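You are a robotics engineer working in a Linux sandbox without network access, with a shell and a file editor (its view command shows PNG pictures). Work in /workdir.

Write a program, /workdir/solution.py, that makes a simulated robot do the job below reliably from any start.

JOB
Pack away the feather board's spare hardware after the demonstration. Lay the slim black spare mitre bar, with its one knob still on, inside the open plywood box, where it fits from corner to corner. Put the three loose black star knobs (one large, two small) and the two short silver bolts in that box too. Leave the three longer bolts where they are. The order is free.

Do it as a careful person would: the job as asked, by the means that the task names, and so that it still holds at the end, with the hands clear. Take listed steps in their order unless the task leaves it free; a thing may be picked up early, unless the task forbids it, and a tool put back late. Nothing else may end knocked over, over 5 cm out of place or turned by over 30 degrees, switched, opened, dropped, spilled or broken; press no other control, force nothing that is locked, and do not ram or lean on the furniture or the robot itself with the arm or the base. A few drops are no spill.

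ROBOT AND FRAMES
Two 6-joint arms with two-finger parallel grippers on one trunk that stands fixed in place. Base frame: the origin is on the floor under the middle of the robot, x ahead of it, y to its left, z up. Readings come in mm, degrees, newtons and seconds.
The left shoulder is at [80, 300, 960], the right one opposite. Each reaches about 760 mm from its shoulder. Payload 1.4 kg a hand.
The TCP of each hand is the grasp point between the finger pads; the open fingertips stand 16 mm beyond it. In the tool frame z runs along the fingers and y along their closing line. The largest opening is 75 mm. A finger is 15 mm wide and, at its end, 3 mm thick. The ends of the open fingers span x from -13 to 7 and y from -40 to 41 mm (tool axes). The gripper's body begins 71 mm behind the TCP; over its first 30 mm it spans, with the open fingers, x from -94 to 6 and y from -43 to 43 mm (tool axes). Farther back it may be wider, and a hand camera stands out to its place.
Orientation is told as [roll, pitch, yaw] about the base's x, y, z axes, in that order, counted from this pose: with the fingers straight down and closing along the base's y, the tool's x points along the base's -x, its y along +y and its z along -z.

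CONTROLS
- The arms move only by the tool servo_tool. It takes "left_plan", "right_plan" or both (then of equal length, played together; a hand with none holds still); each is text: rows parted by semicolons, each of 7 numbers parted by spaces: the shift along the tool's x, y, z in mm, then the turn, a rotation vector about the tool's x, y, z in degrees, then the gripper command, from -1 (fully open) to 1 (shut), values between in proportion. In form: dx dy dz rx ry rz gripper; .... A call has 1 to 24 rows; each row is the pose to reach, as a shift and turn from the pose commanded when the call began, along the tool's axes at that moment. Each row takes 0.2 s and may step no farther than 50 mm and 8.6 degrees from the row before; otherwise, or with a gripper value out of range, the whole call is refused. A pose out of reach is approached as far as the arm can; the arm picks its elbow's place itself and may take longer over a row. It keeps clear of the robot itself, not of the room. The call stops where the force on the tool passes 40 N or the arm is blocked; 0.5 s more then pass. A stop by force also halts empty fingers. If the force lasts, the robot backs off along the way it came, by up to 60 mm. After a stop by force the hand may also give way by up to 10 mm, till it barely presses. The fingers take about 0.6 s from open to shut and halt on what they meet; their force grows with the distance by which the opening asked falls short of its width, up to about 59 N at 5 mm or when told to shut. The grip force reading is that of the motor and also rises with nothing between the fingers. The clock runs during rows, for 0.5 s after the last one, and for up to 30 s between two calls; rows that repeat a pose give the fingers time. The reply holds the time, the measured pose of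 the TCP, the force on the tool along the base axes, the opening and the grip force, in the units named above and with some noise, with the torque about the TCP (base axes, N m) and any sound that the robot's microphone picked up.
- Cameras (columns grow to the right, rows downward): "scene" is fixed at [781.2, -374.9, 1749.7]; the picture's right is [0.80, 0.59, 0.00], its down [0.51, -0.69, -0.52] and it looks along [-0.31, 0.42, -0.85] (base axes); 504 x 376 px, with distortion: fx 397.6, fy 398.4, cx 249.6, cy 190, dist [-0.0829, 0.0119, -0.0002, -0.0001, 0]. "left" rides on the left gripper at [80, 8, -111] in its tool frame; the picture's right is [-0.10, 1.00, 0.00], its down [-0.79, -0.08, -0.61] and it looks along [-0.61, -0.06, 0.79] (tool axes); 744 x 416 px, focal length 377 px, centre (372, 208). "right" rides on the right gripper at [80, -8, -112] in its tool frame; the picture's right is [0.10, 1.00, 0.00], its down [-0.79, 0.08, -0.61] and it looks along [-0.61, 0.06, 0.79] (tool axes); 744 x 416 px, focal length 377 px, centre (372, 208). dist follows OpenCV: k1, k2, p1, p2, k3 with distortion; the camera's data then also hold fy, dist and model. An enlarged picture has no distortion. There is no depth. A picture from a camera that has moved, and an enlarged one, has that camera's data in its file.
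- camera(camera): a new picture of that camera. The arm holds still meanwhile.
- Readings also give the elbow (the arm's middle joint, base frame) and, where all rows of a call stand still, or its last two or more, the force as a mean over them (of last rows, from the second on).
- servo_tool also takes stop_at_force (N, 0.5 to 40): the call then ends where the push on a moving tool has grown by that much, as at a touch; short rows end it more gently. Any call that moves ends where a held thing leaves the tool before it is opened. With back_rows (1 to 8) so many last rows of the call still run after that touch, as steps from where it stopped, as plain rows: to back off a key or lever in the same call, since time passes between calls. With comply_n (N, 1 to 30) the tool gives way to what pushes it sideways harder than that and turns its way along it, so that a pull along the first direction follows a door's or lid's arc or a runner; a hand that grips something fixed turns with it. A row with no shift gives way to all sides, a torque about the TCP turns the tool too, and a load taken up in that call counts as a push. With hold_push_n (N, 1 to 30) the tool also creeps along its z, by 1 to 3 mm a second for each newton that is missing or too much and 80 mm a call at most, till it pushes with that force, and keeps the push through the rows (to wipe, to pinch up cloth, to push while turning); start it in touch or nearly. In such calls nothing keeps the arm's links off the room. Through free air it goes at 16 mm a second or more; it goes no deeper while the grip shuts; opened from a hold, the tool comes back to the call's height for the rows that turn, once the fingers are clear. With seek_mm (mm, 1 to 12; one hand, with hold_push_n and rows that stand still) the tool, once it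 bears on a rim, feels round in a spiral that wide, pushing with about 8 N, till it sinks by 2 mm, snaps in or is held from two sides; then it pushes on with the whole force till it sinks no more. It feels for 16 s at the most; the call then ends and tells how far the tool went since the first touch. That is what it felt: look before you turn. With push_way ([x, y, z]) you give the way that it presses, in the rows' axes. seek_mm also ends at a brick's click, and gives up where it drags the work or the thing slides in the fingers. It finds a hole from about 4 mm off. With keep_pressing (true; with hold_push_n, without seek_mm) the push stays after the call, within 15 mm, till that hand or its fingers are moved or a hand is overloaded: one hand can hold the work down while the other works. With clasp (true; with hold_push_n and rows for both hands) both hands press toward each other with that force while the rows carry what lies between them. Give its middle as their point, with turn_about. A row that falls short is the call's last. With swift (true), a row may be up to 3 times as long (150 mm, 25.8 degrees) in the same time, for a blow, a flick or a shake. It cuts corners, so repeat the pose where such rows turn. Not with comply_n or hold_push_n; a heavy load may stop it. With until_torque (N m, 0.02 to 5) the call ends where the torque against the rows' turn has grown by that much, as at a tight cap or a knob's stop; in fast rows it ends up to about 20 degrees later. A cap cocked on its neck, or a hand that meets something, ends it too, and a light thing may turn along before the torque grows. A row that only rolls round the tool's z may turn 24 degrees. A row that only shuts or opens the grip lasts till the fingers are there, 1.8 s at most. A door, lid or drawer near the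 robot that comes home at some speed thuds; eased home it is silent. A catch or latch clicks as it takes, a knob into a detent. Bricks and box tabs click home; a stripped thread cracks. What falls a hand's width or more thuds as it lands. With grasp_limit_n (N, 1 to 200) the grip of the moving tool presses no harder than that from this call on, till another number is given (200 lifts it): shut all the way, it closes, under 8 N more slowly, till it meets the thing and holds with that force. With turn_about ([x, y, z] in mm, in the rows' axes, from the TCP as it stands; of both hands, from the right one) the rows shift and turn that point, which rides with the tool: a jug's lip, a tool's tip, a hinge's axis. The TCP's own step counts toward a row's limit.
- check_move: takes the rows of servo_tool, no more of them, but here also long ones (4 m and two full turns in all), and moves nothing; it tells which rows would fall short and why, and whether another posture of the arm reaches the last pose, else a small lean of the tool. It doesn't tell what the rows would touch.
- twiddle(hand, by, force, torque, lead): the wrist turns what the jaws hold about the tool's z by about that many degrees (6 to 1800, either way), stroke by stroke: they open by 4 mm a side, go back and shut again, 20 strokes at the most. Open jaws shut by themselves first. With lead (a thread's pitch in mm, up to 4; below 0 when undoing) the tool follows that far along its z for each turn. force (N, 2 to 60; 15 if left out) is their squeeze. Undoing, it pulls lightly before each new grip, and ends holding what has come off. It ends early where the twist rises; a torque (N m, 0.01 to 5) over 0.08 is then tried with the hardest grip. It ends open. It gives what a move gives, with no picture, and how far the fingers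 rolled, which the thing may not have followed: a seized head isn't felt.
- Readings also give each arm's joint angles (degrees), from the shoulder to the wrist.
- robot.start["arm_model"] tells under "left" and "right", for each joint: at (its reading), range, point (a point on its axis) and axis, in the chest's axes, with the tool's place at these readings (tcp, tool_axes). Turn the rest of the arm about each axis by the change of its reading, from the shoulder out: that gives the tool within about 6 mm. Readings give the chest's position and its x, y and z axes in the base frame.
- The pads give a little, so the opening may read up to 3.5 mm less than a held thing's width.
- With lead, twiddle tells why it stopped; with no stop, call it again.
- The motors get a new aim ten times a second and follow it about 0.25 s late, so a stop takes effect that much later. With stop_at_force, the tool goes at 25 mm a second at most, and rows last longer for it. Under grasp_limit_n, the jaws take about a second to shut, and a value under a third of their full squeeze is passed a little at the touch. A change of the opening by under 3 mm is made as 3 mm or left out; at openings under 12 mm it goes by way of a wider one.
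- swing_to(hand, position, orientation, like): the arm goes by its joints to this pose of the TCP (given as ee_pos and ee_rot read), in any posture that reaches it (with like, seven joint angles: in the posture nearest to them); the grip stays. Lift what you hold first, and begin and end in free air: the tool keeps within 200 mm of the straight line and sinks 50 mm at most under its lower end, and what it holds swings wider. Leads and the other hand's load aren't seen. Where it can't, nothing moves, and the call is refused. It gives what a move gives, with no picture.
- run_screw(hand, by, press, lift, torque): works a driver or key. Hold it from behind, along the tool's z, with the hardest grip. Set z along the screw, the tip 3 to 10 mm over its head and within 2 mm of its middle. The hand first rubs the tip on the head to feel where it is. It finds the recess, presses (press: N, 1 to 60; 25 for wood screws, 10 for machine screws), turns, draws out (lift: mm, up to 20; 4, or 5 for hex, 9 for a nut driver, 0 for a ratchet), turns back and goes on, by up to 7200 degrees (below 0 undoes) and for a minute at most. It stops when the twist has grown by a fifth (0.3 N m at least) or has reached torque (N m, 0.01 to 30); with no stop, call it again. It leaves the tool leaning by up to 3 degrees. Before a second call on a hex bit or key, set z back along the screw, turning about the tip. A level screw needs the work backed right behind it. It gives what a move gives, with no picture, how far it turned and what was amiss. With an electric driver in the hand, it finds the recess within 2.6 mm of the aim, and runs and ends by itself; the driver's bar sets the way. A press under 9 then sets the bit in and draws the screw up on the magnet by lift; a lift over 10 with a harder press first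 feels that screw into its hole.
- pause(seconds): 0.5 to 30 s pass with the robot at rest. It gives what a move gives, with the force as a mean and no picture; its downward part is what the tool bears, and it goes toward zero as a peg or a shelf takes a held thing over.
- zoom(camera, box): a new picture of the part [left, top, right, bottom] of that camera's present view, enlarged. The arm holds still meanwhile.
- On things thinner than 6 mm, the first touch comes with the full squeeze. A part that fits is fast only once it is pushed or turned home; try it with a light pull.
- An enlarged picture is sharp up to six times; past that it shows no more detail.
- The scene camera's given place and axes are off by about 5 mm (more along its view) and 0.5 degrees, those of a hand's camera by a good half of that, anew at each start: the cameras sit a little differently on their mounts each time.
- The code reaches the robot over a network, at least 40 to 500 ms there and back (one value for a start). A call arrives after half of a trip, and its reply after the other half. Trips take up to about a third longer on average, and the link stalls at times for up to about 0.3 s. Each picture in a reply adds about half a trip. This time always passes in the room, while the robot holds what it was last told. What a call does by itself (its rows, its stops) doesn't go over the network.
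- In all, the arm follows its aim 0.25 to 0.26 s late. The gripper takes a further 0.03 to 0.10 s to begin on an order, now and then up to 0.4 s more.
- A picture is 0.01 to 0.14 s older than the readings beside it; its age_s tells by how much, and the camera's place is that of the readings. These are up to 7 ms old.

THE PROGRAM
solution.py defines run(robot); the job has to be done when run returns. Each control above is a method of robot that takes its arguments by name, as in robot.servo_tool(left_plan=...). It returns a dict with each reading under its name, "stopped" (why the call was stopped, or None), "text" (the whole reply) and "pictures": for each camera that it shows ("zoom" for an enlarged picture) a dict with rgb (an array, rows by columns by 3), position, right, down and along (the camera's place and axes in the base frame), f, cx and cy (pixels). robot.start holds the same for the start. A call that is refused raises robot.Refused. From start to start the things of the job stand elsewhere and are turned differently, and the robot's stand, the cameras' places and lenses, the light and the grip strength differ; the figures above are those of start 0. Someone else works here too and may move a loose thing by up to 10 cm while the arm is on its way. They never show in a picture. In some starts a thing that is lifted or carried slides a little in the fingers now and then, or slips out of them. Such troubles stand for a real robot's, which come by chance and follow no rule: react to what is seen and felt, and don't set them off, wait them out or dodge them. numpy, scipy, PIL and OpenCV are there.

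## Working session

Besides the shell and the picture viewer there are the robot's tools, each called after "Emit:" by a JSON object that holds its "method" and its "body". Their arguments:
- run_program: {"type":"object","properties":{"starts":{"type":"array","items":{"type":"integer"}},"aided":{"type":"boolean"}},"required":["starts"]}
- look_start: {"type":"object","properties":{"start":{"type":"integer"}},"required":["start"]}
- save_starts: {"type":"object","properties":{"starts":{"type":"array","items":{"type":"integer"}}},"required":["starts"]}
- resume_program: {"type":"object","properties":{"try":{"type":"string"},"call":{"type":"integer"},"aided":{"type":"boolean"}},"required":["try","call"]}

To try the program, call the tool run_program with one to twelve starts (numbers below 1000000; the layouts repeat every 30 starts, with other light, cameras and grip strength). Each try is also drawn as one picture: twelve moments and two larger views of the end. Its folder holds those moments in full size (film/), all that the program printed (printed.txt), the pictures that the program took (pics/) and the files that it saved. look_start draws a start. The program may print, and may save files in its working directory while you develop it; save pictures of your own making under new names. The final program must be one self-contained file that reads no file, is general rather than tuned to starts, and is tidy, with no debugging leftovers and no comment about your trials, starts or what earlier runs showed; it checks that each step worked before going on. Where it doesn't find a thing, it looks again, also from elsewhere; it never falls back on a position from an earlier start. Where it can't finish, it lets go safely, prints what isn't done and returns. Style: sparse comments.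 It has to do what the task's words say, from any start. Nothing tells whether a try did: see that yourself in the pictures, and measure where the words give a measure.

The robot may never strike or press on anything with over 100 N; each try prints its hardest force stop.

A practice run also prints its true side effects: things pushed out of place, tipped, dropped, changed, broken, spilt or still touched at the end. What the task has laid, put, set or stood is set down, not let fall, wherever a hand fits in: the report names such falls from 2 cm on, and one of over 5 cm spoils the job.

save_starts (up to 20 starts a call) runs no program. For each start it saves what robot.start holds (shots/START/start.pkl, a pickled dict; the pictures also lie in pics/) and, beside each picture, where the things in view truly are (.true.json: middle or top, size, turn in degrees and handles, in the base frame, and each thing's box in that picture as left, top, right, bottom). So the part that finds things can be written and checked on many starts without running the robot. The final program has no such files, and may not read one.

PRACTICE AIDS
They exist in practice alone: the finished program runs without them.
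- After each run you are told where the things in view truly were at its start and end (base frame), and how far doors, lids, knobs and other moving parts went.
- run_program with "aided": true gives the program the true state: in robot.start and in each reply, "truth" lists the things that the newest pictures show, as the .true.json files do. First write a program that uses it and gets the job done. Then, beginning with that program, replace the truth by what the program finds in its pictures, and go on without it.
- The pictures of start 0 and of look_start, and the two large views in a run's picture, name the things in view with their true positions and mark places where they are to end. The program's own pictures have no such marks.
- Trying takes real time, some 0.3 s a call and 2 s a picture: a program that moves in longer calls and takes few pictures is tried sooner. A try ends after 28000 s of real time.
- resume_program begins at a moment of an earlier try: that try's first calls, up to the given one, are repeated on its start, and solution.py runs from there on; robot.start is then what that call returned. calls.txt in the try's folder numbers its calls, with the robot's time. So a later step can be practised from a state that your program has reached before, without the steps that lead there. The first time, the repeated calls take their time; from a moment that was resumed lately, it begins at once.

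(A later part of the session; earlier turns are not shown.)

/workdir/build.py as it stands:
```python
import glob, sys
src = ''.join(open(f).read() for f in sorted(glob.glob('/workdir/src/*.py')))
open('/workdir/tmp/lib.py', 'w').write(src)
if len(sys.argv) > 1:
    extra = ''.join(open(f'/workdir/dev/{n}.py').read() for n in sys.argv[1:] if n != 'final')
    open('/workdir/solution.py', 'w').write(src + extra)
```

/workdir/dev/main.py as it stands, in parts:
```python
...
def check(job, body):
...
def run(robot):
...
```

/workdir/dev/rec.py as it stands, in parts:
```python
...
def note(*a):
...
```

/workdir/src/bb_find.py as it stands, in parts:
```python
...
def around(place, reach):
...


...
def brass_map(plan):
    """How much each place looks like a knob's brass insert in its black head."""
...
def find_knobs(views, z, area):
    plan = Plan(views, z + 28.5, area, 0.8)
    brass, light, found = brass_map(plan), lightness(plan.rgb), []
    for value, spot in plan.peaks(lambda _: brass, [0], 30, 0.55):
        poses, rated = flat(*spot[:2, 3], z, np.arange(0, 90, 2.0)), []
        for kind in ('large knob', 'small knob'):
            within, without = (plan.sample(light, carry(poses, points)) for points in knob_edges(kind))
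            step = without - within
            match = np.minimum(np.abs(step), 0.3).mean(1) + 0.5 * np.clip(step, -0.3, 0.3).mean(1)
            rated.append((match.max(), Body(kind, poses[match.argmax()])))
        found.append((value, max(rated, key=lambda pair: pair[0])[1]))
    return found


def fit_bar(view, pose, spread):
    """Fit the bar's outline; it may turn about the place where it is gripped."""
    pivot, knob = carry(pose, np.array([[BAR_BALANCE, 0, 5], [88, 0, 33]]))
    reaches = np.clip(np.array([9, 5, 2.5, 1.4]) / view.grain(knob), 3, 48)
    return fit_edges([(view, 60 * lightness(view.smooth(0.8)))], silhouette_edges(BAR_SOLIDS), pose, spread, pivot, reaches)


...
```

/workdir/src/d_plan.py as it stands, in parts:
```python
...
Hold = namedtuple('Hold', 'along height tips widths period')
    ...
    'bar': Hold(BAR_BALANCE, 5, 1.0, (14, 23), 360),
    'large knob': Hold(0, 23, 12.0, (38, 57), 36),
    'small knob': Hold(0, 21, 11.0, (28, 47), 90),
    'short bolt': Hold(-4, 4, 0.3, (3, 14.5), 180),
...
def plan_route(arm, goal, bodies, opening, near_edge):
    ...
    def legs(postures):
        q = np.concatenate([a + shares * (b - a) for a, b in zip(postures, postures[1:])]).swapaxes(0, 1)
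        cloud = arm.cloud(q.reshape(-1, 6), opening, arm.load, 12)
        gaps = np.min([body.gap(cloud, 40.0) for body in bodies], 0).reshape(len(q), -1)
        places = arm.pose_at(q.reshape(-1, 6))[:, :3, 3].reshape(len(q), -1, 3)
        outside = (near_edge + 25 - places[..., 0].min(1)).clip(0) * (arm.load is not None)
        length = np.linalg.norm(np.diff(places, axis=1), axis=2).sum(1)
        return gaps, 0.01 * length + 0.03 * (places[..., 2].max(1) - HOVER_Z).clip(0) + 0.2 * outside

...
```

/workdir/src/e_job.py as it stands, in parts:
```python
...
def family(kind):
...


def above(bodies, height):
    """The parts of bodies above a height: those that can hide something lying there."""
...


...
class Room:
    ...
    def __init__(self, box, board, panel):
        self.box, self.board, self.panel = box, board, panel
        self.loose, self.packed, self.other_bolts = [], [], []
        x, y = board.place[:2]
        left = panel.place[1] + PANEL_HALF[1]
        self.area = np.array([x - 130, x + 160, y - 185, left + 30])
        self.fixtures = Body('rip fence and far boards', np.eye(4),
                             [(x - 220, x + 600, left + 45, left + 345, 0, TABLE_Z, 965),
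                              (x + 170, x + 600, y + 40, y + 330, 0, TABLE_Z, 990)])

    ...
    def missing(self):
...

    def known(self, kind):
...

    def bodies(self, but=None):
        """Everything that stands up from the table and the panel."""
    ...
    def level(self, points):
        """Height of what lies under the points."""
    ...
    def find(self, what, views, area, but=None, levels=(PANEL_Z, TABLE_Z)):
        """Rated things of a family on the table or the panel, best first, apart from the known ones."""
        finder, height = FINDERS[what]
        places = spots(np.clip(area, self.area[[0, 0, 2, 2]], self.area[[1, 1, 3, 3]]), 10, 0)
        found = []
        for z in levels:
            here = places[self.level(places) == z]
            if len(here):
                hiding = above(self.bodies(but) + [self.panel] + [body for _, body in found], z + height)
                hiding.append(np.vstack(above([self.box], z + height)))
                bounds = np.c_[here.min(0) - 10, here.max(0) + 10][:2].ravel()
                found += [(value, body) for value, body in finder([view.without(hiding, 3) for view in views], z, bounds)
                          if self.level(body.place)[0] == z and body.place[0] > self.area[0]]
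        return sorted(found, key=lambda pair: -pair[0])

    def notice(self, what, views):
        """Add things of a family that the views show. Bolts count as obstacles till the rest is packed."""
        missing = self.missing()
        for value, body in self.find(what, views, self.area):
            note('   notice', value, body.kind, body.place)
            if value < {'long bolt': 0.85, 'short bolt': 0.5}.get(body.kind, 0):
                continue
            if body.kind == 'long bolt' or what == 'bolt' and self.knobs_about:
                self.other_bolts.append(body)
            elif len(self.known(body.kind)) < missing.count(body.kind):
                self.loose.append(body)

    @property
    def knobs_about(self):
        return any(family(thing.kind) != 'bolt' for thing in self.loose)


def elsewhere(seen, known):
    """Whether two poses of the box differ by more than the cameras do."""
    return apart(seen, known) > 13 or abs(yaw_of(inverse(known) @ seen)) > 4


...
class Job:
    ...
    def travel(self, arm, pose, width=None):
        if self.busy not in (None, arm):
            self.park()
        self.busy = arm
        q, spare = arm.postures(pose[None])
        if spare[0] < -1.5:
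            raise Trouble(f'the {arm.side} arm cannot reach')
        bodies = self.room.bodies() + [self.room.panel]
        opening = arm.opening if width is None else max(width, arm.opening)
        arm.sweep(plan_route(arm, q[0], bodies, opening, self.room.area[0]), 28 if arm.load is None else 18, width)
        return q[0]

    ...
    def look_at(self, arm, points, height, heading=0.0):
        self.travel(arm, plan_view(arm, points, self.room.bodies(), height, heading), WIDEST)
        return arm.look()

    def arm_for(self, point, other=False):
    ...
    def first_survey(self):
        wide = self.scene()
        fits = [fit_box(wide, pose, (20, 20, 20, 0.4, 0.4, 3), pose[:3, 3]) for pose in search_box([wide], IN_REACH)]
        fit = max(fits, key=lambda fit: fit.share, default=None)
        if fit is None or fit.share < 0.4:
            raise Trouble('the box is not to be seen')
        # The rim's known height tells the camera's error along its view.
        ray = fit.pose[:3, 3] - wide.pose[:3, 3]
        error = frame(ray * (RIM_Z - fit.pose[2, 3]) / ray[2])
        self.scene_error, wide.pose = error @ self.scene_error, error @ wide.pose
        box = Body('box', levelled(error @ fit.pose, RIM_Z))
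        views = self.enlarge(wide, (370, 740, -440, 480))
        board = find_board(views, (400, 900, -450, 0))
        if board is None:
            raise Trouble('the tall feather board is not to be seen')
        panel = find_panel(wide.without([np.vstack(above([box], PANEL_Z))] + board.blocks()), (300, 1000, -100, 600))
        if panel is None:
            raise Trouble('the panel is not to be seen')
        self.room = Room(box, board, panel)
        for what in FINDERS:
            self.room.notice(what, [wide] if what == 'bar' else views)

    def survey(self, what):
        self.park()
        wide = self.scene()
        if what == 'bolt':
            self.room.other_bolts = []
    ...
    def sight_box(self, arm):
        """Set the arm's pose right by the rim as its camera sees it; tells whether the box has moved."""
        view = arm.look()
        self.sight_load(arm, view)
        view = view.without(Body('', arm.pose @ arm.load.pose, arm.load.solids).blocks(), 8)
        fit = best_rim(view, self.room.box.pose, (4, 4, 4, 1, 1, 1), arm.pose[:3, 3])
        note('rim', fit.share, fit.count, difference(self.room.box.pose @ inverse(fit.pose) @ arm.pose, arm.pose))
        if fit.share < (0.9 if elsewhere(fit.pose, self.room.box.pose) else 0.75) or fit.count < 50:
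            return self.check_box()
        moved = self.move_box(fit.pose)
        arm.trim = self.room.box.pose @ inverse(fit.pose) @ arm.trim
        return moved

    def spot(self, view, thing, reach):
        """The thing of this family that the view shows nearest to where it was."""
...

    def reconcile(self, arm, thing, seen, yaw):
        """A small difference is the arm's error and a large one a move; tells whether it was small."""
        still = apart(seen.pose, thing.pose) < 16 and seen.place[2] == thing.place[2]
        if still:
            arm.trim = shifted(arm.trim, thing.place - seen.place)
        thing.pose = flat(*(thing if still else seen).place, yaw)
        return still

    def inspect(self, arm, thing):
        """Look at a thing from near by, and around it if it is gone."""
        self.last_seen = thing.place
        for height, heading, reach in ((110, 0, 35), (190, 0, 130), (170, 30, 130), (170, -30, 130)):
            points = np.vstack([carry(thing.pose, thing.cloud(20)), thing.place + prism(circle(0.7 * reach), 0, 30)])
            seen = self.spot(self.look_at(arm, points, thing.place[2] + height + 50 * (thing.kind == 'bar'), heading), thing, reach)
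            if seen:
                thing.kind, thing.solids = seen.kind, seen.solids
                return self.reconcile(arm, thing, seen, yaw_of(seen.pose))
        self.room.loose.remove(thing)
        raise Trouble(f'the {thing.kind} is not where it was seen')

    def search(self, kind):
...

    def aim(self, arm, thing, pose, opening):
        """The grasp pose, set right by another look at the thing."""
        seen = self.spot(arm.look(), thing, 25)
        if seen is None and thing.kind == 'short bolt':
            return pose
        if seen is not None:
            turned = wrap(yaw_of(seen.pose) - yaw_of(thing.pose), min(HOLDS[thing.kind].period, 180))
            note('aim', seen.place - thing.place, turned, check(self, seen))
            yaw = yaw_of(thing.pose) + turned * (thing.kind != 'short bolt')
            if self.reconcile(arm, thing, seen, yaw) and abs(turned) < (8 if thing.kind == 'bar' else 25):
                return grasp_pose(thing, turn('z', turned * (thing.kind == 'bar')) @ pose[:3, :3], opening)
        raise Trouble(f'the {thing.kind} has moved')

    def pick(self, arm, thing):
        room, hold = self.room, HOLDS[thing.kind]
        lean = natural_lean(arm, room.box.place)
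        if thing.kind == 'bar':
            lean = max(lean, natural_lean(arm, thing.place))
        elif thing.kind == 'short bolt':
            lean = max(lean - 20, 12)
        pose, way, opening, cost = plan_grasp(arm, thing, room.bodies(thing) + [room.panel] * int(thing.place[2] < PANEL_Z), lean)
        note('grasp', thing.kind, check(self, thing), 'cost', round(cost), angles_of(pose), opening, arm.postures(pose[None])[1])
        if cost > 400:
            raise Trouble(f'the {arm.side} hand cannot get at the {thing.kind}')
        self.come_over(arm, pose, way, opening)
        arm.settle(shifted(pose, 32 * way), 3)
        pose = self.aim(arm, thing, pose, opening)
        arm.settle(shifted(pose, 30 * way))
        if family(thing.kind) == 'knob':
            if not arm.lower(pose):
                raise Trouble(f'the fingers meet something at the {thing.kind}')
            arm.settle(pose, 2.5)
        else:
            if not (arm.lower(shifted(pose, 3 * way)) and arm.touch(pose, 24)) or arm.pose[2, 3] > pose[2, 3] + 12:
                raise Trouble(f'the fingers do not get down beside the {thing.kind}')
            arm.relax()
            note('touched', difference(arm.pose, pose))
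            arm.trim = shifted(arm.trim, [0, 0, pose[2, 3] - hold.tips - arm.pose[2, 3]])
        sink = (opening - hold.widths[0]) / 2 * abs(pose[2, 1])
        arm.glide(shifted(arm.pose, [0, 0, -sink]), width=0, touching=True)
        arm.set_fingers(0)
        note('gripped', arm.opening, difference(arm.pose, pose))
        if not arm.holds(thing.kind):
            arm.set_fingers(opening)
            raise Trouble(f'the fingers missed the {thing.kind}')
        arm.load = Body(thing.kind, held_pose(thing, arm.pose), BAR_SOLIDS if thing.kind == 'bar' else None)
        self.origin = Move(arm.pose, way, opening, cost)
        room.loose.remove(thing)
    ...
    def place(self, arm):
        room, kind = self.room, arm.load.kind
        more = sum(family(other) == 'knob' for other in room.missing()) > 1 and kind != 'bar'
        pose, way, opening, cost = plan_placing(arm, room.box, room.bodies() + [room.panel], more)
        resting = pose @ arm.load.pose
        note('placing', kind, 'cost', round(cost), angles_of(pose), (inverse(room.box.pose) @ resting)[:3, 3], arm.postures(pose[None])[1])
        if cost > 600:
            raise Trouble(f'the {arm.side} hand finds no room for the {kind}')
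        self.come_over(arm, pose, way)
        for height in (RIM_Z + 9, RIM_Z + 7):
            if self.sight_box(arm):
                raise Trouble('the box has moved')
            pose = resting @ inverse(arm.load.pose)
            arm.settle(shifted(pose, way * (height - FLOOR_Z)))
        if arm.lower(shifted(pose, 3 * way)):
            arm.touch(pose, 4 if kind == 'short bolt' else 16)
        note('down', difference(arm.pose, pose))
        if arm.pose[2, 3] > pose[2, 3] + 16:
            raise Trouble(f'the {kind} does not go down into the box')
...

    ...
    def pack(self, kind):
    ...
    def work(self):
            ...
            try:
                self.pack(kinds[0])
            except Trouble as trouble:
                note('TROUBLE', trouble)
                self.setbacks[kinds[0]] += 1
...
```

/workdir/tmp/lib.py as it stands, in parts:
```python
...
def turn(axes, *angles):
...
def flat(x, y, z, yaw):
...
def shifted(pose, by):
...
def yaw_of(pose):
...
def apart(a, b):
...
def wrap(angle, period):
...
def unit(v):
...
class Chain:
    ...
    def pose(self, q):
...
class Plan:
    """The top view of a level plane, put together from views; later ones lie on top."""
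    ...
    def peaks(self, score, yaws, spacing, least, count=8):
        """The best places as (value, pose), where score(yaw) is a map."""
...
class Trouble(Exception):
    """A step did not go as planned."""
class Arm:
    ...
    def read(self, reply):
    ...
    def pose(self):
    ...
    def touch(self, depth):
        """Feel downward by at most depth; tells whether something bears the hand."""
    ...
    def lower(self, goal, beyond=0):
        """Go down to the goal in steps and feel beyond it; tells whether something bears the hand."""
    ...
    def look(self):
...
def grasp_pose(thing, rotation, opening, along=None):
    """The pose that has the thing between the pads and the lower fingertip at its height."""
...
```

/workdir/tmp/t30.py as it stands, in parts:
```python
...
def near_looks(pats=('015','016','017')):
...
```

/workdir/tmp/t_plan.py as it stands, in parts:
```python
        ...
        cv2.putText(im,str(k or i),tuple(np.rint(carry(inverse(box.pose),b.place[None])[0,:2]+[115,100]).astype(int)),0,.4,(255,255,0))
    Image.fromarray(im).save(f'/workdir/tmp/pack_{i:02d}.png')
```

```bash
cd /workdir && cat > tmp/ed.py <<'E'
def sub(path, old, new):
    path='/workdir/src/'+path; s=open(path).read(); assert s.count(old)==1, (path, s.count(old), old[:70]); open(path,'w').write(s.replace(old,new))
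def cut(path, a, b, new):
    path='/workdir/src/'+path; s=open(path).read(); i=s.index(a); j=s.index(b,i) if b else len(s); open(path,'w').write(s[:i]+new+s[j:])
E
python3 - <<'E'
import sys; sys.path.insert(0,'/workdir/tmp')
from ed import *
F='bb_find.py'; J='e_job.py'
sub(F,"plan.peaks(lambda _: brass, [0], 30, 0.55)","plan.peaks(lambda _: brass, [0], 30, 0.5)")
sub(F,"""        found.append((value, max(rated, key=lambda pair: pair[0])[1]))
""","""        knob = max(rated, key=lambda pair: pair[0])[1]
        ray = spot[:3, 3] - views[0].pose[:3, 3]
        knob.pose[:2, 3] += ray[:2] * (z + knob.height - plan.z) / ray[2]
        found.append((value, knob))
""")
sub('d_plan.py',"Hold(0, 23, 12.0,","Hold(0, 22, 9.0,")
sub('d_plan.py',"Hold(0, 21, 11.0,","Hold(0, 20, 8.0,")
sub('d_plan.py',"near_edge + 25","near_edge + 35")
sub(J,"self.loose, self.packed, self.other_bolts = [], [], []","self.loose, self.packed, self.other_bolts, self.mirages = [], [], [], []")
sub(J,"self.area = np.array([x - 130, x + 160, y - 185, left + 30])","self.near_edge = x - 140\n        self.area = np.array([x - 150, x + 160, y - 190, left + 30])")
sub(J,"""                          if self.level(body.place)[0] == z and body.place[0] > self.area[0]]""",
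"""                          if self.level(body.place)[0] == z and (what != 'bolt' or body.place[0] > self.near_edge + 4)]""")
cut(J,"    def notice(","def elsewhere",'''    def notice(self, what, views):
        """Add things of a family that the views show, leaving out what proved a mirage from afar."""
        for value, body in self.find(what, views, self.area):
            note('   notice', value, body.kind, body.place)
            if value < {'long bolt': 0.85, 'short bolt': 0.5}.get(body.kind, 0):
                continue
            if len(views) > 1 and any(apart(body.pose, pose) < 8 for pose in self.mirages):
                continue
            if len(self.known(body.kind)) < self.missing().count(body.kind):
                self.loose.append(body)
            elif what == 'bolt':
                self.other_bolts.append(body)


''')
sub(J,"opening, self.room.area[0])","opening, self.room.near_edge)")
sub(J,"""            self.room.notice(what, [wide] if what == 'bar' else views)
""","""            self.room.notice(what, [wide] if what == 'bar' else views)
        # A long bolt half hidden by a knob looks short, so the bolts are told apart only later.
        for bolt in self.room.known('short bolt'):
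            self.room.loose.remove(bolt)
            self.room.other_bolts.append(bolt)
""")
cut(J,"    def reconcile(","    def inspect(",'''    def reconcile(self, arm, thing, seen, yaw, eye=None):
        """A small difference is the arm's error and a large one a move; tells whether it was small.

        From an eye low down, only the difference across the line of sight counts.
        """
        error, limit = thing.place - seen.place, 16
        if eye is not None:
            ray = unit(seen.place + [0, 0, seen.height] - eye)
            error, limit = error - ray * (error @ ray), 10
        still = np.linalg.norm(error) < limit and seen.place[2] == thing.place[2]
        if still:
            arm.trim = shifted(arm.trim, error)
        thing.pose = flat(*(thing if still else seen).place, yaw)
        return still

''')
sub(J,"""        self.room.loose.remove(thing)
        raise Trouble(f'the {thing.kind} is not where""","""        self.room.loose.remove(thing)
        self.room.mirages.append(thing.pose)
        raise Trouble(f'the {thing.kind} is not where""")
sub(J,"""        seen = self.spot(arm.look(), thing, 25)
""","""        view = arm.look()
        seen = self.spot(view, thing, 25)
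""")
sub(J,"if self.reconcile(arm, thing, seen, yaw) and abs(turned)","eye = view.pose[:3, 3] if family(thing.kind) == 'knob' else None\n            if self.reconcile(arm, thing, seen, yaw, eye) and abs(turned)")
sub(J,"if not arm.lower(pose):","if arm.lower(pose):")
sub(J,"if not (arm.lower(shifted(pose, 3 * way)) and arm.touch(pose, 24)) or","if not arm.lower(pose, 24) or")
sub(J,"width=0, touching=True)","width=0, steady=True)")
sub(J,"""        if arm.lower(shifted(pose, 3 * way)):
            arm.touch(pose, 4 if kind == 'short bolt' else 16)
""","""        arm.lower(pose, 4 if kind == 'short bolt' else 20)
""")
sub(J,"""        if arm.lower(shifted(pose, 3 * way)):
            arm.touch(pose, 20)
""","""        arm.lower(pose, 20)
""")
sub(J,"""                self.pack(kinds[0])
""","""                self.pack(kinds[0])
                self.setbacks[kinds[0]] = 0
""")
sub(J,"        arm.look()\n        note('placed'","        note('seen', arm.look().size)\n        note('placed'")
# masks: only what stands between the camera and the place can hide it
sub(J,"""                hiding = above(self.bodies(but) + [self.panel] + [body for _, body in found], z + height)
                hiding.append(np.vstack(above([self.box], z + height)))
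""","""                hiding = above(self.bodies(but) + [self.panel] + [body for _, body in found], z + height)
                hiding.append(np.vstack(above([self.box], z + height)))
""")
E
grep -n "def above" -A5 src/e_job.py
```

```text
12:def above(bodies, height):
13-    """The parts of bodies above a height: those that can hide something lying there."""
14-    blocks = [block for body in bodies for block in body.blocks() if block[:, 2].max() > height]
15-    return [np.maximum(block, [-np.inf, -np.inf, height]) for block in blocks]
16-
17-
```

```bash
cd /workdir && python3 - <<'E'
import sys; sys.path.insert(0,'/workdir/tmp')
from ed import *
F='bb_find.py'; J='e_job.py'
cut(J,"    def reconcile(","    def inspect(",'''    def reconcile(self, arm, thing, seen, yaw):
        """A small difference is the arm's error and a large one a move; tells whether it was small."""
        still = apart(seen.pose, thing.pose) < 16 and seen.place[2] == thing.place[2]
        if still:
            arm.trim = shifted(arm.trim, thing.place - seen.place)
        thing.pose = flat(*(thing if still else seen).place, yaw)
        return still

''')
cut(J,"    def aim(","    def pick(",'''    def aim(self, arm, thing, pose, opening):
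        """The grasp pose, set right by another look at the thing."""
        view = arm.look()
        if family(thing.kind) == 'knob':
            error = brass_offset(view, thing)
            note('aim', error)
            if np.linalg.norm(error) < 10:
                arm.trim = shifted(arm.trim, -error)
                return pose
        elif seen := self.spot(view, thing, 25):
            turned = wrap(yaw_of(seen.pose) - yaw_of(thing.pose), 180)
            note('aim', seen.place - thing.place, turned, check(self, seen))
            bar_turn = turned * (thing.kind == 'bar')
            if self.reconcile(arm, thing, seen, yaw_of(thing.pose) + bar_turn) and max(abs(turned) / 25, abs(bar_turn) / 8) < 1:
                return grasp_pose(thing, turn('z', bar_turn) @ pose[:3, :3], opening)
        elif thing.kind == 'short bolt':
            return pose
        raise Trouble(f'the {thing.kind} has moved')

''')
sub(F,"def fit_bar(",'''def brass_offset(view, knob):
    """How far across the line of sight the knob's insert appears from where it should be."""
    top = knob.place + [0, 0, knob.height]
    plan = Plan([view], top[2], around(top, 50), 0.8)
    brass, offsets = brass_map(plan), [np.full(3, np.inf)]
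    for _, seen in plan.peaks(lambda _: brass, [0], 30, 0.5):
        ray, offset = unit(seen[:3, 3] - view.pose[:3, 3]), seen[:3, 3] - top
        offsets.append(offset - ray * (offset @ ray))
    return min(offsets, key=np.linalg.norm)


def fit_bar(''')
E
python3 build.py rec main && cd tmp && python3 - <<'E'
from t30 import *
print('; '.join(f"{run[9:]}:{n} {np.linalg.norm(brass_offset(l.view,th)):.1f}" for run,n,l,th in near_looks()))
E
```

```text
0:66 1.6; 0:100 1.9; 0:156 inf; 0:166 4.6; 6:61 4.2; 6:93 0.9; 6:135 0.3; 13:105 1.5; 13:141 1.4; 13:161 2.7; 13:201 1.3; 15:78 2.0; 15:108 2.6; 15:149 2.3; 10:39 1.8; 10:76 3.9; 10:109 0.4; 10:152 2.5; 12:64 3.3; 12:97 3.3; 12:105 2.3; 12:151 4.5; 12:173 6.2; 12:182 6.0; 12:200 5.2; 22:67 4.4; 22:76 1.7; 22:127 48.4; 22:137 5.0; 22:145 3.8; 22:153 4.7; 22:161 3.5; 22:169 3.7; 29:68 4.3; 29:76 1.8; 29:113 2.5; 29:159 3.7; 29:167 2.7; 29:186 6.8; 29:195 5.2; 29:203 4.4; 29:211 4.1; 29:219 3.5; 8:66 2.8; 8:74 2.5; 8:82 3.2; 8:90 1.8; 8:98 3.9; 8:107 2.4; 8:140 5.5; 8:190 5.5; 9:72 1.0; 9:81 1.0; 9:89 0.9; 9:97 1.6; 9:105 1.5; 9:113 1.3; 9:121 1.2; 9:129 0.3; 9:173 1.0
```

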